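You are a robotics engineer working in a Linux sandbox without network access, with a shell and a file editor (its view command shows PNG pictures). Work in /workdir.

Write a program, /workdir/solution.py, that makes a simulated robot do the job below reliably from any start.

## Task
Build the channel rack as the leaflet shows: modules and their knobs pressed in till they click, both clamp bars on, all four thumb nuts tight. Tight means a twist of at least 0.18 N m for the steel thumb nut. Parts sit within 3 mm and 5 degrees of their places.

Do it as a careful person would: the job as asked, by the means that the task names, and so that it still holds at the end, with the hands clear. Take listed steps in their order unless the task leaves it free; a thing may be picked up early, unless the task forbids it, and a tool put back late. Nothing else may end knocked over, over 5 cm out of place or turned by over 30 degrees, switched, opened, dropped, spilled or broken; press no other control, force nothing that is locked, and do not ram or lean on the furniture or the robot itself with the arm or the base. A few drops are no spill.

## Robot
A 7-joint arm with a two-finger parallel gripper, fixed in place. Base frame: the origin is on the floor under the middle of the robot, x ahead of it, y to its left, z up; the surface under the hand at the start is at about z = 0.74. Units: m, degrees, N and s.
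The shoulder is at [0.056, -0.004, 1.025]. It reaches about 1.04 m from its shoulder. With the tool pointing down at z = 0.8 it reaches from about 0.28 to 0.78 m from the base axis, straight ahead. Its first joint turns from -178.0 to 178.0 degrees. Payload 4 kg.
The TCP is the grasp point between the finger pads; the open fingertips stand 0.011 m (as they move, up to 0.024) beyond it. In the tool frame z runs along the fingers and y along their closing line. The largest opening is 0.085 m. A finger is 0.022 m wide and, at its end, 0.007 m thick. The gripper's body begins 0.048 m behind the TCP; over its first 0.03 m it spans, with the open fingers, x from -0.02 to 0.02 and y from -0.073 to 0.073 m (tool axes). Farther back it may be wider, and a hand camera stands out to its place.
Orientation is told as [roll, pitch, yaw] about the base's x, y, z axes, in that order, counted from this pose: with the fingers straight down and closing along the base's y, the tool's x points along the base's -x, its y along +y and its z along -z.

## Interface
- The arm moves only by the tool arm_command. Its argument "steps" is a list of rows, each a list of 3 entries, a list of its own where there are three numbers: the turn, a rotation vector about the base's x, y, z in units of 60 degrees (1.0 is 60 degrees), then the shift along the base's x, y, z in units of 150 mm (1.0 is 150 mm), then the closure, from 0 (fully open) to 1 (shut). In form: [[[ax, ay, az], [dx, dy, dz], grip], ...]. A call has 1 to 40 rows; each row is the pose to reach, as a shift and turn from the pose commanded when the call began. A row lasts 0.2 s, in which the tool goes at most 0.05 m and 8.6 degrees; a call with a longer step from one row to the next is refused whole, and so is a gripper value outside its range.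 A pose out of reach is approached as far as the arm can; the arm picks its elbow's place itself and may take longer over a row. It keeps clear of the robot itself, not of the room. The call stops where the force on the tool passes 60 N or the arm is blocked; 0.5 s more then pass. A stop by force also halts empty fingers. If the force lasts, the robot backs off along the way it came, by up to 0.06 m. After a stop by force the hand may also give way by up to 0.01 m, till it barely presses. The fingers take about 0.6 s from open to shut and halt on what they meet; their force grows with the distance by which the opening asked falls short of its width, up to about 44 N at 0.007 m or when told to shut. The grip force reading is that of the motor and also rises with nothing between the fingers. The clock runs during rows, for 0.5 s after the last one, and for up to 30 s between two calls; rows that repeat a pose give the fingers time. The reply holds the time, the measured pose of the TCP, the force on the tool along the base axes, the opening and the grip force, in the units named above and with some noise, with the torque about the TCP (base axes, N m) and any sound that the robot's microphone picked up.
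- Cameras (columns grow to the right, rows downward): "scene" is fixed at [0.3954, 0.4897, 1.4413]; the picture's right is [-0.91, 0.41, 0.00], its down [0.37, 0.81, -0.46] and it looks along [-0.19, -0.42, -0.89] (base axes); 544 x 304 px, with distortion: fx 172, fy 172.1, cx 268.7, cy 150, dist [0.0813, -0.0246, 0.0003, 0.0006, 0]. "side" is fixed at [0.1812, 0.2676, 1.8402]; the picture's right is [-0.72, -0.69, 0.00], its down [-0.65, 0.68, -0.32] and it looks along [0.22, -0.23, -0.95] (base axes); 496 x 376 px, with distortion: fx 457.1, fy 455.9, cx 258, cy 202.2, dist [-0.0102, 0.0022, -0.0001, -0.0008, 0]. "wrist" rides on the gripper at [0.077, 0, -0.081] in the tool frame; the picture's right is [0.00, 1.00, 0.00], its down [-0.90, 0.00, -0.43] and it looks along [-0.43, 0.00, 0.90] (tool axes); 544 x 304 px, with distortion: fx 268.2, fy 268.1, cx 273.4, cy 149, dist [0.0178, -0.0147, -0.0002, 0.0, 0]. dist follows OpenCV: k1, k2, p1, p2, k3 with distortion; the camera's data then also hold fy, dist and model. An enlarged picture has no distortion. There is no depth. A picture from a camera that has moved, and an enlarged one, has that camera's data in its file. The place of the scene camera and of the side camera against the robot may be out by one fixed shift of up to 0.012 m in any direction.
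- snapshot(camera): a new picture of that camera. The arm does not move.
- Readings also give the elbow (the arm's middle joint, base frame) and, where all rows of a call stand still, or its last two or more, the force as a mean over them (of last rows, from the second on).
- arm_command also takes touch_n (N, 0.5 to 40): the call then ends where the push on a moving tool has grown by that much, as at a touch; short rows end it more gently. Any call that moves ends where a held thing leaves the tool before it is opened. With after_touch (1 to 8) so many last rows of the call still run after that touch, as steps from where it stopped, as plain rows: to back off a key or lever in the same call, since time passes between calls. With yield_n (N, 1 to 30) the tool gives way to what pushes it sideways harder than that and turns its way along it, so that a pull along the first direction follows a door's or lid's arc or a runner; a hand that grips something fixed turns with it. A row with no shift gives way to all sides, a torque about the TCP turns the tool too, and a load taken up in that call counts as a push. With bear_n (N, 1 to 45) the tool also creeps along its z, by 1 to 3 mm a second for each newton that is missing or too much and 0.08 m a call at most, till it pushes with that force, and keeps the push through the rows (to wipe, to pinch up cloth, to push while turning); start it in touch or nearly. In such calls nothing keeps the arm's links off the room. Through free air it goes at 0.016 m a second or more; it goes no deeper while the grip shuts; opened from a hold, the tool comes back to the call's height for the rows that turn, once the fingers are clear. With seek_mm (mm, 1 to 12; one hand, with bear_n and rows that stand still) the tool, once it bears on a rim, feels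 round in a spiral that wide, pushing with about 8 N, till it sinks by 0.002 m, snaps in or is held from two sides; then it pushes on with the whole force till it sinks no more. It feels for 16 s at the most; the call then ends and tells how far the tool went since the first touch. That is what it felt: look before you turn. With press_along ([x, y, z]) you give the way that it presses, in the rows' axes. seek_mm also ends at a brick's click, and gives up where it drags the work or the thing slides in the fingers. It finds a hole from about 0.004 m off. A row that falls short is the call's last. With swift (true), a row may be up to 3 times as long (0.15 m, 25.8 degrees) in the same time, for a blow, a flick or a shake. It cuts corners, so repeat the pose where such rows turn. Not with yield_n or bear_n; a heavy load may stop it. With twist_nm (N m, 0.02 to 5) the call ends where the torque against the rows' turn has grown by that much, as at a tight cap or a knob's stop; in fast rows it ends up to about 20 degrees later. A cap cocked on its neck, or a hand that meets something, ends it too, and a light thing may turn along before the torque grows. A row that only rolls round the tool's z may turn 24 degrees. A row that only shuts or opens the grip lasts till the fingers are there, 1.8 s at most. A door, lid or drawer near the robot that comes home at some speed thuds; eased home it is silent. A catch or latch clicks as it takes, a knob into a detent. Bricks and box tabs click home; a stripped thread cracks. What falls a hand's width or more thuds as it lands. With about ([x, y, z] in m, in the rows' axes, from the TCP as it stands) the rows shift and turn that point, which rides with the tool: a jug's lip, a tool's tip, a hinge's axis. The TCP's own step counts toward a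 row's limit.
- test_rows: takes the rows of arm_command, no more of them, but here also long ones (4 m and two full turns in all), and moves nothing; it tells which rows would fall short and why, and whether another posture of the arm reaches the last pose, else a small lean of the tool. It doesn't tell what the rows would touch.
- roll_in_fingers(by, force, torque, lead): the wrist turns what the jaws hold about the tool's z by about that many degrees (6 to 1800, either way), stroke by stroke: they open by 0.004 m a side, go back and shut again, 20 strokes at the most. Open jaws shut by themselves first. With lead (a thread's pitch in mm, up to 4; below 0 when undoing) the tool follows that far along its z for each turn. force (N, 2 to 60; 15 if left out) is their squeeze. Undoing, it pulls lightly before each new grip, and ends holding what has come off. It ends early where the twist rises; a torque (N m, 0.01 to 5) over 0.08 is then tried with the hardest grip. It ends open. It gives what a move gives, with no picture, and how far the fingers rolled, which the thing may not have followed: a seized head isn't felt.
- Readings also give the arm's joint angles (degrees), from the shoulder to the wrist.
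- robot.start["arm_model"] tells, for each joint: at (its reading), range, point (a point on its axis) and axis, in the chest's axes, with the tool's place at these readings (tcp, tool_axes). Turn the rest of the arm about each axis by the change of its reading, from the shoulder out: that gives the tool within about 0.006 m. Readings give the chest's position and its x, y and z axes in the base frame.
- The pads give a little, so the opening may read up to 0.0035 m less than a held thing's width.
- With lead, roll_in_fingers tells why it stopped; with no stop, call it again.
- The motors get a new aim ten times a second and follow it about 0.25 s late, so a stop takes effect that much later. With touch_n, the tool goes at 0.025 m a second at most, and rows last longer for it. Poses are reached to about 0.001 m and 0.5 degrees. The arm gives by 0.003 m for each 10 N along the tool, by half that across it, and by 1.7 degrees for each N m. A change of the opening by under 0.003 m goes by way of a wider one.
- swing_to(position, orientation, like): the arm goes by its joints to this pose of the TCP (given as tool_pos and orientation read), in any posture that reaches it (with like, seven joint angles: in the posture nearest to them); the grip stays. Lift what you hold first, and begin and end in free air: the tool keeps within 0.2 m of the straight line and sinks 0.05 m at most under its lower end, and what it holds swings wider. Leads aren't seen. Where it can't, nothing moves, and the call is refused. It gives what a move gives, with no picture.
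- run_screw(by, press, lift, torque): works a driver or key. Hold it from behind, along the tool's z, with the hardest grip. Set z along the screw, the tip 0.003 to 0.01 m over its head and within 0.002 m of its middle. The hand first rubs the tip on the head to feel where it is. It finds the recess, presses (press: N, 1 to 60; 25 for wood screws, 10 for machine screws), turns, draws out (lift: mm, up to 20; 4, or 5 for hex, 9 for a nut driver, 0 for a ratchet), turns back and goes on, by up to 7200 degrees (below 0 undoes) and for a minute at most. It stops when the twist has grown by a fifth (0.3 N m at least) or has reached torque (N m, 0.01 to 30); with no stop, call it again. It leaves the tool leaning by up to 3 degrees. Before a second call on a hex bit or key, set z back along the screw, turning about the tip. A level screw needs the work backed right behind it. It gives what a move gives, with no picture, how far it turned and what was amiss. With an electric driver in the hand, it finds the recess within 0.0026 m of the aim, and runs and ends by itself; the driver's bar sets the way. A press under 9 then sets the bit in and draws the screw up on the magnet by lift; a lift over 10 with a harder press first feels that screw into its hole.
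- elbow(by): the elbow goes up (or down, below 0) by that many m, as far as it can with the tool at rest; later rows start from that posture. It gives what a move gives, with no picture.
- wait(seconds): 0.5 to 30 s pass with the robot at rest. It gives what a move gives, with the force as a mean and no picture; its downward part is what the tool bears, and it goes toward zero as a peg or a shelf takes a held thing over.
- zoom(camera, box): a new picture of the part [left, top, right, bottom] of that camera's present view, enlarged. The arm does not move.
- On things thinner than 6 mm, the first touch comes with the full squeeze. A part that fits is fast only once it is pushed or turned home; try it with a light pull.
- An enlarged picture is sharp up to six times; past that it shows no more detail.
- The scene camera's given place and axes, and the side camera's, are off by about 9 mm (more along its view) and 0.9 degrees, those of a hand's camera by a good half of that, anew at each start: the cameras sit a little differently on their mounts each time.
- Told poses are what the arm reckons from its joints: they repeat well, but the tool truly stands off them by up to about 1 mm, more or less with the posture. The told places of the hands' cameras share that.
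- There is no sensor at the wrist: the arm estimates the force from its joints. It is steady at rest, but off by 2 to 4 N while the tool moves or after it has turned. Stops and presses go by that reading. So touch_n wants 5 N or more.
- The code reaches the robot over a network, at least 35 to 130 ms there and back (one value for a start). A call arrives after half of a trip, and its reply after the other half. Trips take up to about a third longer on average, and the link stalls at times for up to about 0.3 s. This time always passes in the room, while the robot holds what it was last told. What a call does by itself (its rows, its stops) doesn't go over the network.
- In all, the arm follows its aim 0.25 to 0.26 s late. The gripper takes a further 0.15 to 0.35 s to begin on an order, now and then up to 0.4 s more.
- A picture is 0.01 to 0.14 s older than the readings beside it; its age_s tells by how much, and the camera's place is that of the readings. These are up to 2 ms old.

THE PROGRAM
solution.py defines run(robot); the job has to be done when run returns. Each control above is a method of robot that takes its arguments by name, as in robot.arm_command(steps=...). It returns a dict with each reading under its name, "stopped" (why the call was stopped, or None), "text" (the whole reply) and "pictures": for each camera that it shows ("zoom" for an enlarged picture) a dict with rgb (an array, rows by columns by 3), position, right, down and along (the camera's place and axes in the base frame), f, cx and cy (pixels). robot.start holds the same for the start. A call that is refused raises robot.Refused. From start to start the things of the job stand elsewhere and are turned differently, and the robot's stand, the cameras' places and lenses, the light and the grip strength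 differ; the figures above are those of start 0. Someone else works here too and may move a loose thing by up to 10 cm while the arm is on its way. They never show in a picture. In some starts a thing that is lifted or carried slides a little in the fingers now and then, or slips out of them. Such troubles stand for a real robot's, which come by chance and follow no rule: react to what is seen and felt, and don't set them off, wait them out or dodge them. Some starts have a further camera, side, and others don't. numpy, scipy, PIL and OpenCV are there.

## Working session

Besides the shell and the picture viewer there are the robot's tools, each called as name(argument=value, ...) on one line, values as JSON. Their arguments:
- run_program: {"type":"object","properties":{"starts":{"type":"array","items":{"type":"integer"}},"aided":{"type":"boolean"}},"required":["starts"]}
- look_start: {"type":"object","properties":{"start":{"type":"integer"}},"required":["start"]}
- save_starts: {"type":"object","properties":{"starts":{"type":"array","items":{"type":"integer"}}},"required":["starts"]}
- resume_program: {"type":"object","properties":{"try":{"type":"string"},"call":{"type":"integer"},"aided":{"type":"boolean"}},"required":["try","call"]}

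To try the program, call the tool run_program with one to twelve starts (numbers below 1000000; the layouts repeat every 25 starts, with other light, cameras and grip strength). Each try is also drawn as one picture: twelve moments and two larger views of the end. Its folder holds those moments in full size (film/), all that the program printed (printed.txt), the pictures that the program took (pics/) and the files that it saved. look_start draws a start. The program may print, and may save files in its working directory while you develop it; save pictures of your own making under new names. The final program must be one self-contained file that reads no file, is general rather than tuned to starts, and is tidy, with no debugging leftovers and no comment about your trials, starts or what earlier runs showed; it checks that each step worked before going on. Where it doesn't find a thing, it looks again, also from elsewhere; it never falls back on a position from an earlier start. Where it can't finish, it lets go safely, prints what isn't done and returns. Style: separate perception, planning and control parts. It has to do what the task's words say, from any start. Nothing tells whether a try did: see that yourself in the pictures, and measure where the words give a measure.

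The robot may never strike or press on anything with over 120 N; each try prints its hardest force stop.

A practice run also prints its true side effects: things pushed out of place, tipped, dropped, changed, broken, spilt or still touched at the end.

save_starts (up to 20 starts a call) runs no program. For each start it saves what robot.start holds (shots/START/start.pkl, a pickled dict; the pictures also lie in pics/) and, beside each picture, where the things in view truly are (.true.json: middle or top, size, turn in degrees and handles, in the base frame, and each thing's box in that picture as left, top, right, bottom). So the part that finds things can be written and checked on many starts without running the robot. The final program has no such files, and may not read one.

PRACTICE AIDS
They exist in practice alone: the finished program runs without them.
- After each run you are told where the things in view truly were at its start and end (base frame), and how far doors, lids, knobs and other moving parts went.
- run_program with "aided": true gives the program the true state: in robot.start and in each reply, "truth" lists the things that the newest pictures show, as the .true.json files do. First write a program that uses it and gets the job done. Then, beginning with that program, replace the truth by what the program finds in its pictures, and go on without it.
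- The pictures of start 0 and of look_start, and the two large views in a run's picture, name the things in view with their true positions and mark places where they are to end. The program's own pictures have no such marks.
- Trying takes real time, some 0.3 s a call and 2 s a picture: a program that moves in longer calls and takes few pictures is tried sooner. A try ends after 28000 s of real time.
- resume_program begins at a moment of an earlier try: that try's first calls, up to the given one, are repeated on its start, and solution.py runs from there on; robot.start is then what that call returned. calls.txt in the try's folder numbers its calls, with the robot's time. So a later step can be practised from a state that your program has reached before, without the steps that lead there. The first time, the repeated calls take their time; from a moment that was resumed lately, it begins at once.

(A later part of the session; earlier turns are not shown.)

```bash
cd /workdir && cat src/40_plan.py
```

```text
@dataclass(frozen=True)
class Step:
    """One part that the leaflet names, and its spot on the rack."""
    kind: str
    x: float
    y: float
    colour: str = ""
    where: str = ""

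    def __str__(self):
        return f"{self.colour or self.where} {self.kind}"


SIDES = {"back": 1, "front": -1, "left": -1, "right": 1}
STEPS = ([Step("module", slot_x(i), 0.0, colour) for i, colour in enumerate(LEAFLET_ORDER)]
         + [Step("knob", slot_x(LEAFLET_ORDER.index(colour)), SHAFT_Y, colour) for colour in KNOB_COLOURS]
         + [Step("bar", 0.0, SIDES[side] * STUD_AT[1], where=side) for side in ("back", "front")]
         + [Step("nut", SIDES[end] * STUD_AT[0], SIDES[side] * STUD_AT[1], where=f"{side} {end}")
            for side, end in (("back", "left"), ("front", "right"), ("back", "right"), ("front", "left"))])


class Scene:
    """What is known of the table: the rack, the furniture round it, and the loose and the fitted parts."""

    SHAPES = {"module": top_points(BLOCKS["module"][[0, 2, 3]]), "bar": top_points(BLOCKS["bar"]),
              "knob": np.vstack([ring(KNOB_RADIUS), ring(5 * MM, 6)]),
              "nut": np.vstack([ring(NUT_RADIUS, 24), ring(7 * MM, 8)])}
    BULKS = {kind: fill(blocks) for kind, blocks in BLOCKS.items()}
    CASE = top_points([centred(RACK)] + [centred((6 * MM, 6 * MM, 0), x, y, STUD_HEIGHT)
                                         for x, y in corners(-STUD_AT, STUD_AT)], 7 * MM)
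    BOARD = top_points([centred((*LEAFLET, 0), y=LEAFLET[1] / 2)], 12 * MM)
    RIM = np.vstack([rectangle(*(TRAY[:2] - inset), step=3 * MM, trim=0.0)[:, :3] for inset in (0.0, 2 * TRAY_WALL)])
    FLOOR = top_points([centred(TRAY, top=TRAY_FLOOR - TRAY[2])], 12 * MM)
    WOOD = top_points([centred(REST, top=REST[2])]
                      + [centred(BATTEN, x, top=REST[2] + BATTEN[2]) for x in (-BATTEN_X, BATTEN_X)])

    def __init__(self, rack):
        self.rack = rack
        self.leaflet = self.rest = self.room = None
        self.trays, self.loose, self.fitted = [], [], {}

    @property
    def table(self):
        return self.rack[2, 3] - RACK[2]

    @property
    def back(self):
        """The bearing from the rack's front to its back."""
        return yaw_of(self.rack) + 90.0

    def on_tray(self, point):
        return any((np.abs(apply(inverse(tray), point)[:2]) < TRAY[:2] / 2).all() for tray in self.trays)

    def surface(self, frame):
        """The height of the table, or of a tray's floor, under a pose."""
        return self.table + TRAY_FLOOR * self.on_tray(frame[:3, 3])

    def standing(self, kind, frame):
        """The pose of a part that stands as loose parts do at the given spot: a bar on its rest, the others upright."""
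        height = self.table + BAR_REST_HEIGHT if kind == "bar" else self.surface(frame) + HEIGHT[kind]
        return upright((*frame[:2, 3], height), yaw_of(frame))

    def stands(self, kind, frame):
        slack, tilt = (3 * MM, 1.5) if kind == "bar" else (5 * MM, 12.0)
        return tilt_of(frame) < tilt and abs(frame[2, 3] - self.standing(kind, frame)[2, 3]) < slack

    def place(self, step):
        """Where a step's part belongs."""
        return self.rack @ shift(step.x, step.y, FITTED_HEIGHT[step.kind])

    def outline(self):
        """The rack's outline with what is fitted so far."""
        modules, knobs = ([LEAFLET_ORDER.index(step.colour) for step in self.fitted if step.kind == kind]
                          for kind in ("module", "knob"))
        return rack_outline(modules, knobs, [SIDES[step.where] for step in self.fitted if step.kind == "bar"])

    def parts(self):
        return self.loose + list(self.fitted.values())

    def unaccounted(self, kind):
        """The colours of the parts of a kind that are neither fitted nor known to lie somewhere."""
        colours = [step.colour for step in STEPS if step.kind == kind]
        for thing in self.parts():
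            if thing.kind == kind:
                colours.remove(thing.colour)
        return colours

    def obstacles(self, without=None):
        foot = self.leaflet
        if foot is None:
            foot = self.rack @ shift(0.0, 0.11, -RACK[2]) @ turn("x", LEAFLET_SLOPE)
        prop = foot @ shift(y=LEAFLET[1]) @ turn("x", -2 * LEAFLET_SLOPE)
        clouds = [apply(self.rack, self.CASE), apply(foot, self.BOARD), apply(prop, self.BOARD)]
        clouds += [apply(tray, self.RIM) for tray in self.trays]
        clouds += [] if self.rest is None else [apply(self.rest, self.WOOD)]
        clouds += [apply(thing.pose, (self.BULKS if thing.fallen else self.SHAPES)[thing.kind])
                   for thing in self.parts() if thing is not without]
        return np.vstack(clouds)

    def relief(self):
        return Relief(self.table, np.vstack([self.obstacles()] + [apply(tray, self.FLOOR) for tray in self.trays]))


def clearance(frame, blocks, points, enough=0.05):
    """The least distance from the boxes, held at `frame`, to the points; below 0 where they overlap."""
    local = apply(inverse(frame), points)
    least = enough
    for low, high in blocks:
        gaps = np.maximum(low - local, local - high)
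        gaps = gaps[gaps.max(axis=1) < least]
        if len(gaps):
            least = min(least, (np.linalg.norm(np.maximum(gaps, 0), axis=1) + np.minimum(gaps.max(axis=1), 0)).min())
    return float(least)


def bottom(frame, blocks):
    """The height of the lowest corner of the boxes, held at `frame`."""
    return float(frame[2, 3] + (blocks * frame[2, :3]).min(axis=1).sum(axis=1).min())


def nearby(points, position, radius):
    return points[np.abs(points[:, :2] - position[:2]).max(axis=1) < radius]


def eased(seconds):
    """Shares of the way, one for each row, that start and end gently."""
    count = max(1, int(np.ceil(seconds * np.pi / 2 / ROW_SECONDS)))
    return (1 - np.cos(np.pi * np.arange(1, count + 1) / count)) / 2


def between(start, goal, shares):
    way = goal[:3, 3] - start[:3, 3]
    rotation = Rotation.from_matrix(goal[:3, :3] @ start[:3, :3].T).as_rotvec()
    return [pose(Rotation.from_rotvec(rotation * share).as_matrix() @ start[:3, :3], start[:3, 3] + way * share)
            for share in shares]


def spaced(start, rows):
    """The rows, with more put in wherever a step is longer than a row may be."""
    out = []
    for last, row in zip([start] + rows, rows):
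        count = 1 + int(max(np.linalg.norm(row[:3, 3] - last[:3, 3]) / 0.048, angle_between(last, row) / 8.3))
        out += between(last, row, np.arange(1, count + 1) / count)
    return out


def straight(start, goal, speed, spin):
    """Rows along the straight line between two poses."""
    seconds = max(np.linalg.norm(goal[:3, 3] - start[:3, 3]) / speed, angle_between(start, goal) / spin)
    return between(start, goal, eased(seconds))


@dataclass
class Load:
    """A part in the fingers, its pose in the tool frame and its width between the pads.

    The part's own pose stays that of the spot it was taken from.
    """
    thing: Thing
    seat: np.ndarray
    width: float


@dataclass
class Grip:
    """A planned grasp: the tool's pose, and the part's seat and width between the shut pads.

    A direct grip lets the part be fitted without a new grasp.
    """
    tool: np.ndarray
    seat: np.ndarray
    width: float
    direct: bool = False


def standing_grasps(thing, azimuth):
    """Every way to take a standing part, as (cost, grip)."""
    if thing.kind == "module":
        ways = [(cost, thing.pose, shift(0.0, HANDLE_Y, 3 * MM) @ turn("z", heading), HANDLE[0 if heading % 180 else 1])
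                for cost, heading in ((0.0, 90), (8.0, -90), (6.0, 0), (6.0, 180))]
    elif thing.kind == "bar":
        foot = shift(z=1.5 * MM - BAR[2])
        ways = [(abs(x) / (4 * MM) + abs(roll) / 2, thing.pose @ foot @ turn("x", roll) @ inverse(foot),
                 foot @ shift(x, 0.0, abs(roll) * 0.15 * MM) @ turn("z", heading), BAR[1])
                for x in (0.0, -SLOT_PITCH / 2, SLOT_PITCH / 2) for heading in (0, 180) for roll in range(-12, 13, 6)]
    else:
        depths, width = ((13.0, 8.0), 2 * KNOB_RADIUS) if thing.kind == "knob" else ((11.0, 5.0), 2 * NUT_RADIUS)
        ways = [(abs(heading) / 60 + abs(x) + 1.5 * (depths[0] - depth), upright(thing.pose[:3, 3], azimuth),
                 turn("z", heading) @ shift(x * MM, 0.0, -depth * MM), width)
                for heading in range(-150, 151, 10) for x in (0.0, -3.0, 3.0, -5.0, 5.0) for depth in depths]
    for (cost, part, pinch, width), lean in itertools.product(ways, range(-45, 46, 5)):
        corner = np.clip(lean / 20, -1, 1) * 6 * MM
        lift = (FINGER_HALF_WIDTH - abs(corner)) * abs(np.sin(np.radians(lean)))
        hand = pinch @ hand_pose((0.0, 0.0, lift), 0.0, lean) @ shift(corner, 0.0, -fingertip(width))
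        yield cost + abs(lean) / (3 if lean > 0 else 2), Grip(part @ hand, inverse(hand), width)


def pinches(thing):
    """Where the pads can hold a part however it lies, as (cost, middle, closing line, width) in its own frame."""
    x, y, z = np.eye(3)
    if thing.kind == "module":
        handle = (0.0, HANDLE_Y, 13 * MM)
        return ([(0.0, handle, x, HANDLE[0]), (0.0, handle, y, HANDLE[1])]
                + [(4.0, MM * np.array([0, along, down]), x, MODULE_BODY[0])
                   for along, down in ((-35, -20), (-35, -38), (0, -20), (0, -38), (30, -20))]
                + [(4.0, (side * 8 * MM, -3 * MM, -MODULE_HEIGHT / 2), z, MODULE_HEIGHT) for side in (-1, 1)])
    if thing.kind == "bar":
        return [(abs(along) / (6 * MM), (along, 0.0, -BAR[2] / 2), line, width)
                for along in np.arange(-63.0, 64.0, 10.5) * MM for line, width in ((y, BAR[1]), (z, BAR[2]))]
    width, middle = (2 * KNOB_RADIUS, -KNOB_HEIGHT / 2) if thing.kind == "knob" else (2 * NUT_RADIUS, -KNURL_HEIGHT / 2)
    level = bearing(thing.pose[2, :2]) + 90.0
    return ([(0.0, middle * z, turn("z", level + angle)[:3, 0], width) for angle in range(0, 180, 20)]
            + [(0.0, -HEIGHT[thing.kind] / 2 * z, z, HEIGHT[thing.kind])])


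LEANS = np.arange(-30.0, 61.0, 10.0)
SELF_RIGHTING = 26.0  # a part that is set down with no more tilt than this stands up by itself


def lean_cost(lean):
    return abs(lean) / 30 + 0.2 * max(abs(lean - 10.0) - 30.0, 0.0)


def stances(thing, seat):
    """The attitudes in which a hand that heads along x can set down a fallen part, as (cost, pose), best first.

    A part that is held by its top and bottom can only be put down as it lay; a bar can be rolled over.
    """
    sideways = abs(seat[1, 2]) > 0.7
    up = (thing.pose @ inverse(seat))[2, :3] if sideways else seat[:3, 2]
    exact = np.degrees(np.arctan2(up[0], -up[2]))
    roll = -45.0 * np.sign(seat[1, 2]) if sideways and thing.kind == "bar" else 0.0
    leans = np.r_[np.clip(exact, LEANS[0], LEANS[-1]), [] if sideways or thing.kind == "bar" else LEANS]
    options = []
    for lean in leans:
        attitude = pose((turn("x", roll) @ hand_pose((0.0, 0.0, 0.0), 0.0, lean) @ seat)[:3, :3])
        tilt = tilt_of(attitude)
        options.append((0.25 * tilt + 12.0 * (tilt > SELF_RIGHTING) + lean_cost(lean), attitude))
    options.sort(key=lambda option: option[0])
    return [option for option in options if option[0] < options[0][0] + 6.0]


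def fallen_grasps(thing, floor):
    """Every way to take a fallen part with the pads about level, as (cost, grip). Those that right it cost least."""
    bulk = apply(thing.pose, Scene.BULKS[thing.kind]) if thing.kind in ("module", "bar") else np.zeros((0, 3))
    for (cost, middle, line, width), side, lean in itertools.product(pinches(thing), (1, -1), LEANS):
        across = side * thing.pose[:3, :3] @ line
        if abs(across[2]) > 0.4:
            continue
        pinch = upright(apply(thing.pose, middle), bearing(across) - 90.0) @ turn("x", np.degrees(np.arcsin(across[2])))
        hand = hand_pose((0.0, 0.0, 0.0), 0.0, lean)
        cost += stances(thing, inverse(pinch @ hand) @ thing.pose)[0][0] + lean_cost(lean) + 10.0 * abs(across[2])
        rolls = (0, 12, -12) if thing.kind == "bar" else (0,)
        for roll, depth, x in itertools.product(rolls, (8.0, 5.0, 2.0), (0.0, -5.0, 5.0)):
            reach = hand @ shift(x * MM, 0.0, depth * MM - fingertip(width))
            tool = pinch @ turn("x", roll) @ reach
            if (bottom(tool, finger_blocks(width)) > floor + 0.5 * MM
                    and clearance(pinch @ reach, hand_blocks(width + 3 * MM), bulk, 2 * MM) > 1.0 * MM):
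                yield cost + abs(roll) / 3 + 0.8 * (8.0 - depth) + 0.3 * abs(x), Grip(tool, inverse(pinch @ reach) @ thing.pose, width)


class Planner:
    """Chooses views, grasps and routes that the arm can reach and that clear the scene."""

    SPEED, SPIN = 0.22, 40.0
    HOVER, GAP = 80 * MM, 14 * MM
    SIDESTEPS = np.vstack([np.zeros(3), ring(35 * MM, 8)])

    def __init__(self, kinematics, scene):
        self.kinematics, self.scene = kinematics, scene
        self.cruise = 92 * MM
        self.failed_grips = []

    def arc(self, start, goal, wrist_angle, pace):
        """Rows that swing the tool round the arm's column without winding the last joint past its stop.

        A hand that leans far straightens up while it turns, or else the wrist would turn over.
        """
        def polar(tool):
            azimuth = self.kinematics.azimuth(tool[:3, 3])
            radius = np.linalg.norm(tool[:2, 3] - self.kinematics.column)
            lean = to_twist(turn("z", -yaw_of(tool)) @ tool @ turn("x", 180.0))[3:]
            return np.r_[azimuth, radius, tool[2, 3], wrap(yaw_of(tool) - azimuth), np.degrees(lean)]

        first, last = polar(start), polar(goal)
        first[3] = wrist_angle + wrap(first[3] - wrist_angle)
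        way = last - first
        excess = min(abs(way[3]) / 60.0, 1.0) * max(np.linalg.norm(first[4:] + way[4:] / 2) - 20.0, 0.0)
        length = np.linalg.norm([np.radians(way[0]) * max(first[1], last[1]), way[1], way[2]])
        angle = np.hypot(way[0] + way[3], np.linalg.norm(way[4:]) + 2 * excess)
        rows = []
        for share in eased(max(length / self.SPEED, angle / self.SPIN) / pace):
            azimuth, radius, height, twist, *lean = first + share * way
            lean = unit(np.array(lean)) * max(np.linalg.norm(lean) - excess * np.sin(np.pi * share), 0.0)
            rows.append(upright((*self.kinematics.column, height), azimuth) @ upright((radius, 0.0, 0.0), twist)
                        @ from_twist(np.r_[0.0, 0.0, 0.0, np.radians(lean)]) @ turn("x", 180.0))
        return rows

    def gauge(self, opening, load):
        """Two functions of the tool's pose: the room round the hand and its load, and the height of their lowest point."""
        points = self.scene.obstacles(load and load.thing)
        bodies = [(np.eye(4), hand_blocks(opening))] + ([(load.seat, BLOCKS[load.thing.kind])] if load else [])

        def room(tool):
            near = nearby(points, tool[:3, 3], 0.4)
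            return min(clearance(tool @ seat, blocks, near) for seat, blocks in bodies)

        return room, lambda tool: min(bottom(tool @ seat, blocks) for seat, blocks in bodies)

    def route(self, start, wrist_angle, goal, opening, load=None):
        """The lowest rows that go up, across and down to the goal clear of everything, or None.

        The way across lies higher than a module stands, since loose parts may have been moved.
        """
        room, lowest = self.gauge(opening, load)
        pace = 0.7 if load else 1.0
        cruise = self.scene.table + self.cruise if apart(start, goal) > 0.03 else 0.0

        def gate(tool, height, sidesteps):
            least = min(room(tool), 10 * MM) - 2 * MM
            for sidestep in sidesteps:
                end = self.kinematics.drawn_in(shift(*sidestep) @ raised(tool, max(height - tool[2, 3], 0.0)))
                if room(end) > 20 * MM and all(room(way) > least for way in between(tool, end, np.linspace(0.1, 0.9, 9))):
                    return end
            return None

        low, high = sorted((start[2, 3], goal[2, 3]))
        heights = [low] + list(high + np.array([0.0, 0.02, 0.04, 0.07, 0.1, 0.14, 0.2, 0.28]))
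        for sidesteps, height in itertools.product((self.SIDESTEPS[:1], self.SIDESTEPS), heights):
            ends = [gate(tool, height, sidesteps) for tool in (start, goal)]
            if any(end is None for end in ends):
                continue
            across = [self.kinematics.drawn_in(tool) for tool in self.arc(*ends, wrist_angle, pace)]
            if all(lowest(tool) > cruise and room(tool) > 19 * MM for tool in ends + across[::2]):
                up, down = (straight(a, b, self.SPEED * pace, self.SPIN) for a, b in ((start, ends[0]), (ends[1], goal)))
                return spaced(start, up + across + down)
        return None

    def stages(self, start, goal, opening, load):
        """Postures, near each other, that lead from one posture to another clear of everything."""
        room, lowest = self.gauge(opening, load)
        tool, _ = self.kinematics.forward(start)
        least, height = min(room(tool), 0.04) - 5 * MM, min(lowest(tool), self.scene.table + 0.12) - 5 * MM
        for first in ((1, 1, 1, 1, 1, 1, 1), (0, 1, 0, 1, 0, 0, 0), (1, 1, 1, 1, 0, 0, 0), (0, 0, 0, 0, 1, 1, 1)):
            via = np.where(first, goal, start)
            legs = ((start, via), (via, goal))
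            tools = [self.kinematics.forward(joints)[0] for a, b in legs for joints in np.linspace(a, b, 30)]
            if all(room(tool) > least and lowest(tool) > height for tool in tools):
                return [joints for a, b in legs for joints in np.linspace(a, b, 1 + int(np.ceil(np.abs(b - a).max() / 45)))[1:]]
        return []

    def recess(self, tool):
        """A high pose over the same side of the table, at which the arm is at ease."""
        azimuth = np.clip(self.kinematics.azimuth(tool[:3, 3]), -120.0, 120.0)
        return upright((*self.kinematics.column, 0.0), azimuth) @ hand_pose((0.42, 0.0, self.scene.table + 0.36), 0.0)

    def usable(self, tool, opening, margin=20 * MM, without=None):
        return (self.kinematics.spans(tool) and self.kinematics.posture(tool) is not None
                and clearance(tool, hand_blocks(opening), self.scene.obstacles(without)) > margin)

    def view(self, target, distance, headings, slants, opening):
        """The first of the given viewing poses that the arm can take, or None."""
        poses = [viewing_pose(target, distance, heading, slant) for slant in slants for heading in headings]
        poses.sort(key=lambda tool: apart(tool, self.kinematics.drawn_in(tool)) > 0.02)
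        return next((tool for tool in poses if self.kinematics.at_ease(tool) and self.usable(tool, opening)), None)

    def room_for_hand(self, tool, opening, points):
        """The room round the fingers, up to 6 mm, on the way down to a pose; the body needs 4 mm more."""
        stops = [raised(tool, height) for height in (0.0, self.HOVER / 2, self.HOVER)]
        if not all(self.kinematics.spans(stop) for stop in stops):
            return -1.0
        fingers, body = finger_blocks(opening), body_blocks(opening)
        if bottom(tool, body) < self.scene.table + TRAY_FLOOR + 8 * MM:
            return -1.0
        return min(min(clearance(stop, fingers, points, 6 * MM), clearance(stop, body, points, 10 * MM) - 4 * MM)
                   for stop in stops)

    def delivery(self, kind, seat, width, place, points):
        """The part's pose at its place, turned as its symmetry allows so that the hand fits there, or None."""
        if kind in ("knob", "nut"):
            natural = self.scene.back - yaw_of(place @ inverse(seat))
            turns = natural + np.array([0.0, 20.0, -20.0, 45.0, -45.0, 90.0, -90.0])
        else:
            turns = (0.0, 180.0) if kind == "bar" else (0.0,)
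        for angle in turns:
            tool = place @ turn("z", angle) @ inverse(seat)
            if self.room_for_hand(tool, width + 8 * MM, points) > 1.0 * MM and self.kinematics.posture(tool) is not None:
                return place @ turn("z", angle)
        return None

    def grasp(self, thing, place):
        """The best reachable grip that leaves room round the hand, or None."""
        obstacles = self.scene.obstacles(thing)
        points, points_there = (nearby(obstacles, frame[:3, 3], 0.35) for frame in (thing.pose, place))
        close, best, least = nearby(points, thing.pose[:3, 3], 0.12), None, np.inf
        options = (fallen_grasps(thing, self.scene.surface(thing.pose)) if thing.fallen
                   else standing_grasps(thing, self.kinematics.azimuth(thing.pose[:3, 3])))
        for cost, grip in sorted(options, key=lambda option: option[0]):
            if cost >= least:
                break
            room = clearance(grip.tool, finger_blocks(grip.width), close, 6 * MM)
            if room >= 1.0 * MM and cost + 2.0 * (6.0 - room / MM) < least:
                room = min(room, self.room_for_hand(grip.tool, grip.width + self.GAP, points))
            cost += 2.0 * (6.0 - room / MM)
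            cost += 12.0 * sum(apart(grip.tool, failed) < 12 * MM and angle_between(grip.tool, failed) < 25.0
                               for failed in self.failed_grips)
            posture = self.kinematics.posture(grip.tool) if room >= 1.0 * MM and cost < least else None
            if posture is None:
                continue
            grip.direct = not thing.fallen and self.delivery(thing.kind, grip.seat, grip.width, place, points_there) is not None
            cost += 0.8 * max(30.0 - posture[5], 0.0) + (0.0 if grip.direct else 15.0)
            if cost < least:
                best, least = grip, cost
        return best

    @contextlib.contextmanager
    def trying(self, tool):
        """Counts a grasp as failed unless the block runs to its end, so that the next choice differs."""
        self.failed_grips.append(tool)
        yield
        self.failed_grips.pop()

    def nut_grip(self, nut, heading):
        """Tool pose that stands squarely on the axis of a nut, with the pads round its knurl."""
        return hand_pose(nut[:3, 3] + (fingertip(2 * NUT_RADIUS) - KNURL_HEIGHT + MM) * UP, heading)

    def sweep(self, nut, opening, without):
        """The first heading and the angle of the longest clockwise stroke that clears the scene, or None."""
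        points = nearby(self.scene.obstacles(without), nut[:3, 3], 0.35)
        headings = self.kinematics.azimuth(nut[:3, 3]) + np.arange(147.0, -148.0, -21.0)
        tools = [self.nut_grip(nut, heading) for heading in headings]
        rooms = [-1.0 if self.kinematics.posture(tool) is None else self.room_for_hand(tool, opening, points)
                 for tool in tools]
        for count in (9, 7, 5, 4):
            firsts = sorted(range(len(headings) - count + 1), key=lambda i: abs(2 * i + count - len(headings)))
            for first in firsts:
                if min(rooms[first:first + count]) > 1.0 * MM:
                    return headings[first], 21.0 * (count - 1)
        return None

    def free_places(self, load):
        """Poses of the load, as upright as the hand can hold it, on a tray or the plain table, as (cost, pose)."""
        thing, scene = load.thing, self.scene
        attitudes = stances(thing, load.seat) if thing.fallen else [(0.0, turn("z", -yaw_of(inverse(load.seat))))]
        attitudes = [(cost, raised(attitude, -apply(attitude, SOLIDS[thing.kind].vertices)[:, 2].min()))
                     for cost, attitude in attitudes]
        if thing.kind == "bar":
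            attitude = turn("z", -yaw_of(attitudes[0][1])) @ attitudes[0][1]
            for y, way in itertools.product((-BAR_REST_Y, BAR_REST_Y), (0.0, 180.0)) if scene.rest is not None else ():
                yield 0.0, scene.rest @ upright((0.0, y, BAR_REST_HEIGHT - BAR[2]), way) @ attitude
            return
        spine, radius = ([(0, y, 0) for y in (-0.04, 0, 0.04)], 0.03) if thing.kind == "module" else ([(0, 0, 0)], 0.022)
        twists = (0.0, 45.0, -45.0, 90.0, -90.0) if thing.kind == "module" or thing.fallen else (0.0,)
        for x, y in itertools.product(np.arange(-0.54, 0.541, 0.02), np.arange(-0.2, 0.201, 0.02)):
            spot = apply(scene.rack, (x, y, TRAY_FLOOR - RACK[2]))
            reach, on_tray = np.linalg.norm(spot[:2] - self.kinematics.column), scene.on_tray(spot)
            if not 0.38 < reach < 0.7 or not (on_tray or scene.room.at(spot[None])[0] > radius):
                continue
            for twist, (cost, attitude) in itertools.product(twists, attitudes):
                place = upright(spot, self.kinematics.azimuth(spot) + twist) @ attitude
                if on_tray or scene.room.at(apply(place, spine)).min() > radius:
                    yield cost / 30 + apart(place, thing.pose) + abs(twist) / 900 + max(reach - 0.58, 0.0) * 3, place

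    def resting_place(self, load, home):
        """A clear place within easy reach to set the load down, as the part's pose there, or None."""
        thing, scene = load.thing, self.scene
        points = scene.obstacles(thing)
        column = BLOCKS[thing.kind] + [[0, 0, -1], [0, 0, 1]]
        for _, place in sorted(self.free_places(load), key=lambda option: option[0]):
            tool, stood = place @ inverse(load.seat), replace(thing, pose=scene.standing(thing.kind, place), fallen=False)
            if thing.kind == "bar":
                higher = points[points[:, 2] > stood.pose[2, 3] - BAR[2] / 2]
                if (clearance(stood.pose, column, higher) > 8 * MM and self.kinematics.posture(tool) is not None
                        and self.room_for_hand(tool, load.width + 9 * MM, points) > 1.0 * MM):
                    return place
            elif (clearance(stood.pose, column, nearby(points, place[:3, 3], 0.1)) > 15 * MM
                  and clearance(tool, hand_blocks(load.width + 12 * MM), nearby(points, place[:3, 3], 0.35)) > 8 * MM
                  and all(self.kinematics.at_ease(raised(tool, height)) for height in (0.0, self.HOVER))):
                grip = self.grasp(stood, home)
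                if grip is not None and grip.direct:
                    return place
        return None
```

```bash
cd /workdir && cat src/70_build.py src/50_arm.py && cat exp11.py
```

```text
class Builder(Handler):
    """Fits the parts to the rack, step by step, and checks each step."""

    ATTEMPTS = 8
    NUT_OPENING, SNUG_TWIST = 2 * NUT_RADIUS + 8 * MM, 0.26

    def __init__(self, robot):
        super().__init__(robot)
        self.nut_homes = {}

    def fetch(self, step):
        """Gets the step's part into the fingers, held so that it can be fitted."""
        for _ in range(5):
            if self.pick(self.locate(step), self.scene.place(step)).direct:
                return
            self.set_down(self.scene.place(step))
        raise Trouble("no grip on it suits its place")

    def sight(self, step, place):
        """Corrects a pose on the rack by what the camera sees of the rack from here."""
        scene = self.scene
        if step.kind == "knob":
            expected = scene.rack @ shift(step.x, 0.0, PLATE[2])
            view = self.mask(self.camera.frame(extent("knob", place, 25 * MM)))
            fit = measure(joined(dial_outline, plate_outline), view, expected, 3 * MM, (2, 2, 0.2, 0.1, 0.1, 0.3))
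        else:
            expected, fit = scene.rack, self.fit_rack(self.camera.take(HandCamera.WHOLE))
        note("rack", None, fit, expected)
        if fit.support < 0.5:
            raise Trouble("the rack is not where it was seen")
        seen = fit.pose @ inverse(expected) @ place
        return upright(seen[:3, 3], yaw_of(seen))

    def approach(self, step, height):
        """Holds the load above its place and measures both. Returns the part's pose when it is home."""
        load, scene = self.load, self.scene
        for _ in range(3):
            place = self.planner.delivery(step.kind, load.seat, load.width, scene.place(step), scene.obstacles(load.thing))
            if place is None:
                raise Trouble("there is no room for the hand at the rack")
            self.travel(raised(place, height) @ inverse(load.seat))
            if self.check_load() < 5 * MM:
                break
        home = self.sight(step, place)
        self.arm.sounds = ""
        return home

    def clicked(self):
        return "snap" in self.arm.sounds or "click" in self.arm.sounds

    def height_over(self, home):
        return (self.arm.pose @ self.load.seat)[2, 3] - home[2, 3]

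    def fit_module(self, step):
        """Feeds the module in with its foot swung forward, past the connector, and presses till it clicks."""
        home = self.approach(step, MODULE_HEIGHT + 22 * MM)
        self.arm.move(raised(home, 54 * MM) @ inverse(self.load.seat), speed=0.05)
        left = self.lower(raised(home, 38 * MM), 10.0)
        note("entered", left, self.arm.force)
        if left > 9 * MM:
            self.arm.seek(3 * MM, 10.0)
            note("sought", self.height_over(home))
            if self.height_over(home) > 49 * MM:
                raise Trouble("it does not enter its slot")
        tilted = home @ shift(0.0, -0.4 * MM, -17 * MM) @ turn("x", -2.2) @ shift(z=17 * MM)
        self.lower(raised(tilted, 20 * MM), 13.0)
        left = self.lower(raised(tilted, 7 * MM), 11.0)
        note("inner", left, self.arm.force)
        if left > 5 * MM:
            raise Trouble("it has caught in its slot")
        self.lower(raised(home, -8 * MM), 15.0)
        note("pressed", self.height_over(home), self.arm.sounds.strip(), self.arm.force)
        for _ in range(2):
            if not self.clicked() and self.height_over(home) < 4 * MM:
                self.lower(raised(home, -16 * MM), 14.0, speed=0.012)
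                note("pressed harder", self.height_over(home), self.arm.sounds.strip(), self.arm.force)
        if not self.clicked():
            raise Trouble("it did not click")
        return home

    def fit_knob(self, step):
        home = self.approach(step, 40 * MM)
        self.arm.move(raised(home, 14 * MM) @ inverse(self.load.seat), speed=0.04)
        self.lower(raised(home, -8 * MM), 7.0, speed=0.012)
        note("entered", self.height_over(home), self.arm.sounds.strip(), self.arm.force)
        if not self.clicked():
            self.arm.seek(2.5 * MM, 14.0)
            note("sought", self.height_over(home), self.arm.sounds.strip())
        if not self.clicked():
            raise Trouble("it did not click")
        return home

    def fit_bar(self, step):
        home = self.approach(step, 55 * MM)
        self.arm.move(raised(home, 28 * MM) @ inverse(self.load.seat), speed=0.04)
        self.lower(raised(home, -6 * MM), 7.0, speed=0.012)
        self.check_load()
        note("lowered", self.height_over(home), self.arm.force)
        if self.height_over(home) > 7 * MM:
            self.arm.seek(5 * MM, 10.0)
            self.check_load()
            note("sought", self.height_over(home))
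        if self.height_over(home) > 7 * MM:
            raise Trouble("it does not go onto the studs")
        return home

    def fit_nut(self, step):
        """Sets the nut on its stud, where it sinks as far as the start of the thread."""
        home = self.approach(step, 45 * MM)
        self.arm.move(raised(home, 17 * MM) @ inverse(self.load.seat), speed=0.04)
        self.lower(home, 6.0, speed=0.012)
        note("lowered", self.height_over(home), self.arm.force)
        if self.height_over(home) > 10.5 * MM:
            self.arm.seek(2.5 * MM, 10.0)
            note("sought", self.height_over(home))
        if not 3.5 * MM < self.height_over(home) < 10.5 * MM:
            raise Trouble("it does not go onto the stud")
        return raised(home, self.height_over(home))

    def fit(self, step):
        """Fits the load, lets go and looks whether it has stayed in its place."""
        thing = self.load.thing
        home = {"module": self.fit_module, "knob": self.fit_knob, "bar": self.fit_bar, "nut": self.fit_nut}[step.kind](step)
        self.let_go()
        view = self.camera.frame(extent(step.kind, home))
        radius = (0.0, 3 * MM) if step.kind == "bar" else 3 * MM
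        fit = measure(outline_of(thing), view, home, radius, (2, 2, 0.3, 0.1, 0.1, 0.5))
        note("seated", thing, fit, home)
        if not self.clicked() and (fit.support < 0.5 or apart(fit.pose, home) > 2.5 * MM):
            raise Mislaid("it has not stayed in its place", thing)
        thing.pose = home if step.kind == "nut" else self.scene.place(step)
        self.scene.loose.remove(thing)
        self.scene.fitted[step] = thing

    def gauge_nut(self, step):
        """How far a nut has still to go down its stud. The first look, before it is turned, fixes its axis."""
        nut = self.scene.fitted[step]
        self.arm.prepare_opening(self.NUT_OPENING)
        self.travel(self.planner.nut_grip(raised(nut.pose, 25 * MM), self.scene.back))
        view = self.camera.frame(extent("nut", nut.pose, 14 * MM))
        if step in self.nut_homes:
            fit = max((fit_pose([view], nut_outline, raised(self.nut_homes[step], height), (0.2, 0.2, 2, 0.01, 0.01, 0.01),
                                reaches=FINE) for height in np.arange(-1.0, 8.0) * MM), key=lambda fit: fit.support)
        else:
            fit = measure(nut_outline, view, nut.pose, 3 * MM, (3, 3, 0.01, 0.01, 0.01, 0.01))
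        note("gauged", nut, fit, nut.pose)
        if fit.support < 0.6:
            self.nut_homes.pop(step, None)
            self.scene.loose.append(self.scene.fitted.pop(step))
            raise Mislaid("it is not on its stud", nut)
        return fit.pose[2, 3] - self.nut_homes.setdefault(step, raised(fit.pose, -THREAD_TRAVEL))[2, 3]

    def grip_slips(self, tool):
        """Turns on slowly with the hardest grip. The jaws ride up over a corner only if the nut stays behind."""
        arm, openings = self.arm, []
        arm.roll(tool)
        arm.set_opening(0.0)
        for angle in np.arange(0.0, 43.0, 7.0):
            arm.roll(tool @ turn("z", angle))
            openings.append(arm.opening)
        arm.set_opening(self.NUT_OPENING)
        note("openings", np.array(openings) * 1e3)
        return np.max(openings - np.minimum.accumulate(openings)) > 0.45 * MM

    def tighten(self, step):
        """Runs the nut down, stroke by stroke, till the twist is reached and the hardest grip slips on it."""
        arm, height = self.arm, self.gauge_nut(step)
        home = self.nut_homes[step]
        sweep = self.planner.sweep(home, self.NUT_OPENING, self.scene.fitted[step])
        if sweep is None:
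            raise Trouble("there is no room to turn it")
        heading, angle = sweep
        note("sweep", wrap(heading - self.scene.back), angle)
        self.travel(self.planner.nut_grip(raised(home, height + 20 * MM), heading))
        if arm.feel(self.planner.nut_grip(raised(home, height), heading), 7.0) > 3 * MM:
            raise Trouble("the fingers met something")
        tight = False
        while not tight and height > -2.5 * THREAD_PITCH:
            tool = self.planner.nut_grip(raised(home, max(height - 0.3 * MM, 0.0)), heading)
            arm.roll(tool)
            arm.set_opening(0.0)
            if abs(arm.opening - 2 * NUT_RADIUS) > 3 * MM:
                raise Trouble("the fingers missed it")
            resisted = not arm.roll(tool @ turn("z", angle), twist_nm=self.SNUG_TWIST)
            height -= THREAD_PITCH * max(abs(wrap(heading - yaw_of(arm.aim))), 45.0) / 360.0
            arm.set_opening(self.NUT_OPENING)
            tight = resisted and self.grip_slips(tool)
        note("run down", height, tight)
        arm.move(raised(arm.aim, 30 * MM))
        if not tight or self.gauge_nut(step) > 2 * MM:
            raise Trouble("it is not tight on the bar")

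    def recover(self, step, trouble, attempt):
        """Gets back to a known state after a trouble: a part that is gone is looked for, one that is held is taken anew."""
        mislaid = trouble.thing if isinstance(trouble, Mislaid) else None
        if self.load and not self.holding():
            mislaid = self.load.thing
            mislaid.pose, self.load = self.arm.pose @ self.load.seat, None
            note("LOST", mislaid, pv(mislaid.pose), pv(inverse(self.scene.rack) @ mislaid.pose), self.arm.sounds.strip()[-20:])
        self.back_off()
        if mislaid in self.scene.loose:
            self.find_again(mislaid)
        elif self.load and (self.load.thing.fallen or attempt % 2 == 0):
            self.set_down(self.scene.place(step))

    def carry_out(self, step):
        trouble = None
        for attempt in range(self.ATTEMPTS):
            try:
                if trouble:
                    self.recover(step, trouble, attempt)
                if step not in self.scene.fitted:
                    if self.load is None:
                        self.fetch(step)
                    self.fit(step)
                if step.kind == "nut":
                    self.tighten(step)
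                return
            except Trouble as error:
                trouble = error
                print(f"{step}: {trouble}")
                note("TROUBLE", step, trouble)
        raise Impasse(f"{self.ATTEMPTS} attempts failed")

    def withdraw(self):
        """Sets down what is still held and takes the hand clear of the table."""
        with contextlib.suppress(Trouble):
            if not self.holding():
                self.load = None
            self.back_off()
            if self.load:
                self.set_down(self.scene.rack)
        with contextlib.suppress(Trouble):
            self.travel(self.planner.recess(self.scene.rack))


def run(robot):
    builder, left = Builder(robot), list(STEPS)
    try:
        builder.explore()
        save(builder, "survey")
        while left:
            builder.carry_out(left[0])
            save(builder, str(left[0]).replace(" ", ""))
            left.pop(0)
    except (Trouble, Impasse, robot.Refused) as reason:
        print(f"Stopped: {reason}.")
        builder.scene and builder.scene.room and save(builder, "fail")
    if builder.scene:
        builder.withdraw()
    print("Not done: " + ", ".join(map(str, left)) + "." if left else "The rack is built.")
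# ======================================================================================
# Control
# ======================================================================================


class Trouble(Exception):
    """A step did not come out as planned; the caller looks again and retries."""


class Mislaid(Trouble):
    """A part does not lie as it was thought to."""

    def __init__(self, message, thing):
        super().__init__(message)
        self.thing = thing


class Impasse(Exception):
    """The job can't be taken any further."""


class Arm:
    """Moves the tool to poses in the frame that the hand camera measures in."""

    STRAIGHT_DOWN = np.diag([-1.0, 1.0, -1.0])
    MOST_ROWS, ROLL_STEP = 40, 22.0
    GIVE = 0.42 * MM  # how far the commanded pose runs ahead for each newton of push

    def __init__(self, robot):
        self.robot = robot
        self.kinematics = Kinematics(robot.start)
        self.closure = 0.0
        self.bias = np.zeros(3)
        self.sounds = ""
        self.read(robot.start)
        self.commanded = self.told.copy()

    def read(self, reply):
        rotation = Rotation.from_euler("xyz", reply["orientation"], degrees=True).as_matrix()
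        self.told = pose(rotation @ self.STRAIGHT_DOWN, reply["tool_pos"])
        self.force = np.array(reply.get("mean force", reply["wrist_force"]), float)
        self.opening = float(reply["gripper_width"])
        self.joints = np.array(reply["joint angles"], float)
        self.stopped = reply["stopped"]
        self.text = reply["text"]
        self.sounds += " " + str(reply.get("heard", ""))

    @property
    def pose(self):
        return shift(*-self.bias) @ self.told

    @property
    def aim(self):
        return shift(*-self.bias) @ self.commanded

    def follow(self, poses, **options):
        """Runs one row for each pose. Returns whether all of them ran."""
        while poses:
            told = [shift(*self.bias) @ tool for tool in poses[:self.MOST_ROWS]]
            told = told[:1] + list(itertools.takewhile(lambda tool: angle_between(self.commanded, tool) < 172.0, told[1:]))
            poses = poses[len(told):]
            turns = Rotation.from_matrix([tool[:3, :3] @ self.commanded[:3, :3].T for tool in told])
            rows = [[(rotation / 60).tolist(), ((tool[:3, 3] - self.commanded[:3, 3]) / 0.15).tolist(), self.closure]
                    for tool, rotation in zip(told, turns.as_rotvec(degrees=True))]
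            try:
                self.read(self.robot.arm_command(steps=rows, **options))
            except self.robot.Refused as refusal:
                raise Trouble(f"the move was refused ({refusal})") from refusal
            if self.stopped or "out of reach" in self.text:
                self.commanded = self.nearest_on(self.commanded, told[-1])
                return False
            self.commanded = told[-1]
            if "bear_n" in options:
                self.commanded = raised(self.told, -self.GIVE * options["bear_n"])
        return True

    def settle(self):
        """In free air: takes the measured pose for the commanded one if the two have come apart."""
        self.commanded = self.nearest_on(self.commanded, self.commanded)

    def nearest_on(self, start, end):
        """Where the commanded pose is left when the tool halts on its way along a line."""
        way = unit(end[:3, 3] - start[:3, 3])
        spot = pose(end[:3, :3], end[:3, 3] + way * ((self.told[:3, 3] - end[:3, 3]) @ way))
        close = np.linalg.norm(spot[:3, 3] - self.told[:3, 3]) < 1.5 * MM and angle_between(spot, self.told) < 1.0
        return spot if close else self.told.copy()

    def move(self, goal, speed=0.12, spin=25.0, **options):
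        return self.follow(straight(self.aim, goal, speed, spin), **options)

    def feel(self, goal, force, speed=0.025):
        """Goes toward the goal till the tool meets that force. Returns how far above the goal it ended."""
        count = max(1, int(np.ceil(np.linalg.norm(goal[:3, 3] - self.aim[:3, 3]) / (speed * ROW_SECONDS))))
        self.follow(between(self.aim, goal, np.arange(1, count + 1) / count) + [goal], touch_n=force)
        return self.pose[2, 3] - goal[2, 3]

    def hold(self, rows, **options):
        return self.follow([self.aim] * rows, **options)

    def seek(self, radius, force):
        """Bears down and feels round for a hole, then lets the push go."""
        self.hold(2, bear_n=force, seek_mm=radius / MM, press_along=[0.0, 0.0, -1.0])
        self.move(self.pose)

    def roll(self, goal, **options):
        """Sets the tool on the goal's axis, then rolls it round that axis to the goal."""
        angle = wrap(yaw_of(goal) - yaw_of(self.aim))
        count = int(np.ceil(abs(angle) / self.ROLL_STEP))
        return self.follow([goal @ turn("z", rest) for rest in np.linspace(angle, 0.0, count + 1)], **options)

    def prepare_opening(self, width):
        """Sets the opening that the fingers take during the next move."""
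        self.closure = float(np.clip(1.0 - width / FULL_OPENING, 0.0, 1.0))

    def set_opening(self, width):
        self.prepare_opening(width)
        self.hold(2)

    def swing(self, target, joints):
        """Goes by the joints to the target, in the given posture."""
        goal = shift(*self.bias) @ target
        angles = Rotation.from_matrix(goal[:3, :3] @ self.STRAIGHT_DOWN).as_euler("xyz", degrees=True)
        try:
            self.read(self.robot.swing_to(position=goal[:3, 3].tolist(), orientation=angles.tolist(),
                                          like=joints.tolist()))
        except self.robot.Refused:
            return False
        arrived = not self.stopped and np.linalg.norm(self.told[:3, 3] - goal[:3, 3]) < 3 * MM
        self.commanded = goal if arrived else self.told.copy()
        return arrived

    def lift_elbow(self):
        """Undoes the sideways drift of the elbow that turning moves bring about."""
        self.read(self.robot.elbow(by=0.3))

    def rest(self, seconds=0.5):
        self.read(self.robot.wait(seconds=seconds))


class HandCamera:
    """Takes enlarged, undistorted pictures with the camera on the hand."""

    WHOLE, MIDDLE, HALVES = (0, 0, 544, 304), (107, 0, 437, 186), ((0, 0, 330, 186), (214, 0, 544, 186))

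    def __init__(self, arm):
        self.arm = arm
        self.correction = None
        lens = arm.robot.start["pictures"]["wrist"]
        self.f, self.centre = lens["f"], np.array([lens["cx"], lens["cy"]])
        self.size = np.array(lens["rgb"].shape[1::-1])

    def take(self, box):
        picture = self.arm.robot.zoom(camera="wrist", box=[int(round(edge)) for edge in box])["pictures"]["zoom"]
        view = View(picture, self.arm.opening, self.correction)
        self.arm.bias = self.arm.told[:3, 3] - view.tool[:3, 3]
        return view

    def frame(self, points):
        """The closest picture that holds the given points."""
        camera = self.arm.pose @ CAMERA_MOUNT @ (np.eye(4) if self.correction is None else self.correction)
        local = apply(inverse(camera), points)
        pixels = np.clip(self.centre + self.f * local[:, :2] / np.maximum(local[:, 2:], 0.02), 0, self.size)
        half = self.size / 2 * np.clip((np.ptp(pixels, axis=0) / self.size).max(), 1 / 6, 1.0)
        middle = np.clip((pixels.min(axis=0) + pixels.max(axis=0)) / 2, half, self.size - half)
        return self.take(np.r_[middle - half, middle + half])




def run(robot):
  try:
    w=Builder(Tap(robot)); w.explore(); sc=w.scene; arm=w.arm; K=w.kinematics; save(w,'survey')
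    rng=np.random.default_rng(int(abs(sc.rack[0,3])*1e4))
    def steps(kind): return [s for s in STEPS if s.kind==kind]
    todo=[steps('nut')[0],steps('knob')[0],steps('module')[0],steps('nut')[1],steps('knob')[1],steps('module')[1],steps('nut')[2],steps('bar')[0]]
    for n,step in enumerate(todo):
      try:
        th=w.locate(step); w.pick(th,sc.place(step))
        if step.kind=='bar':
            place=sc.rack@upright((rng.uniform(-.05,.05),rng.uniform(-.14,.0),.02),rng.uniform(-10,10))
            if abs(wrap(yaw_of(place)-yaw_of(th.pose)))>90: place=place@turn('z',180)
            if abs(wrap(yaw_of(place@inverse(w.load.seat))-yaw_of(arm.aim)))>90: place=place@turn('z',180)
            w.travel(raised(place,.03)@inverse(w.load.seat))
        else:
            place=w.planner.resting_place(w.load,sc.place(step))
            tool=raised(place,rng.uniform(.03,.05))@inverse(w.load.seat)
            w.travel(tool)
            tilt=rng.uniform(40,55)
            arm.move(tool@turn('y',-tilt) if rng.random()<.5 and step.kind!='module' else tool@turn('x',tilt*rng.choice([-1,1])))
        th.pose=arm.pose@w.load.seat
        arm.set_opening(0.06); arm.rest(1.0); w.load=None; arm.move(raised(arm.aim,.06))
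        log('DROP',step,pv(th.pose))
        save(w,f'drop{n}')
        w.find_again(th)
        for k in range(5):
            c=[t for t in sc.loose if t.fallen]
            log('TRUTH',[(t['name'],t['centre'],t.get('tilt')) for t in DEV.reply.get('truth',[]) if step.colour in t['name'] and step.kind in t['name']])
            if not c: break
            save(w,f'fallen{n}_{k}')
            try:
                w.pick(c[0],sc.place(step)); w.set_down(sc.place(step))
            except Trouble as e:
                log('TROUBLE',step,e); w.recover(step,e,1)
        log('RESULT',step,'missing' if sc.unaccounted(step.kind) else 'fallen' if c else 'ok')
        for t in c: sc.loose.remove(t)
      except (Trouble,Impasse) as e:
        log('TROUBLE',step,e); w.load=None; w.back_off()
    w.withdraw()
  except Exception as e:
    log(traceback.format_exc()); print(repr(e))
```

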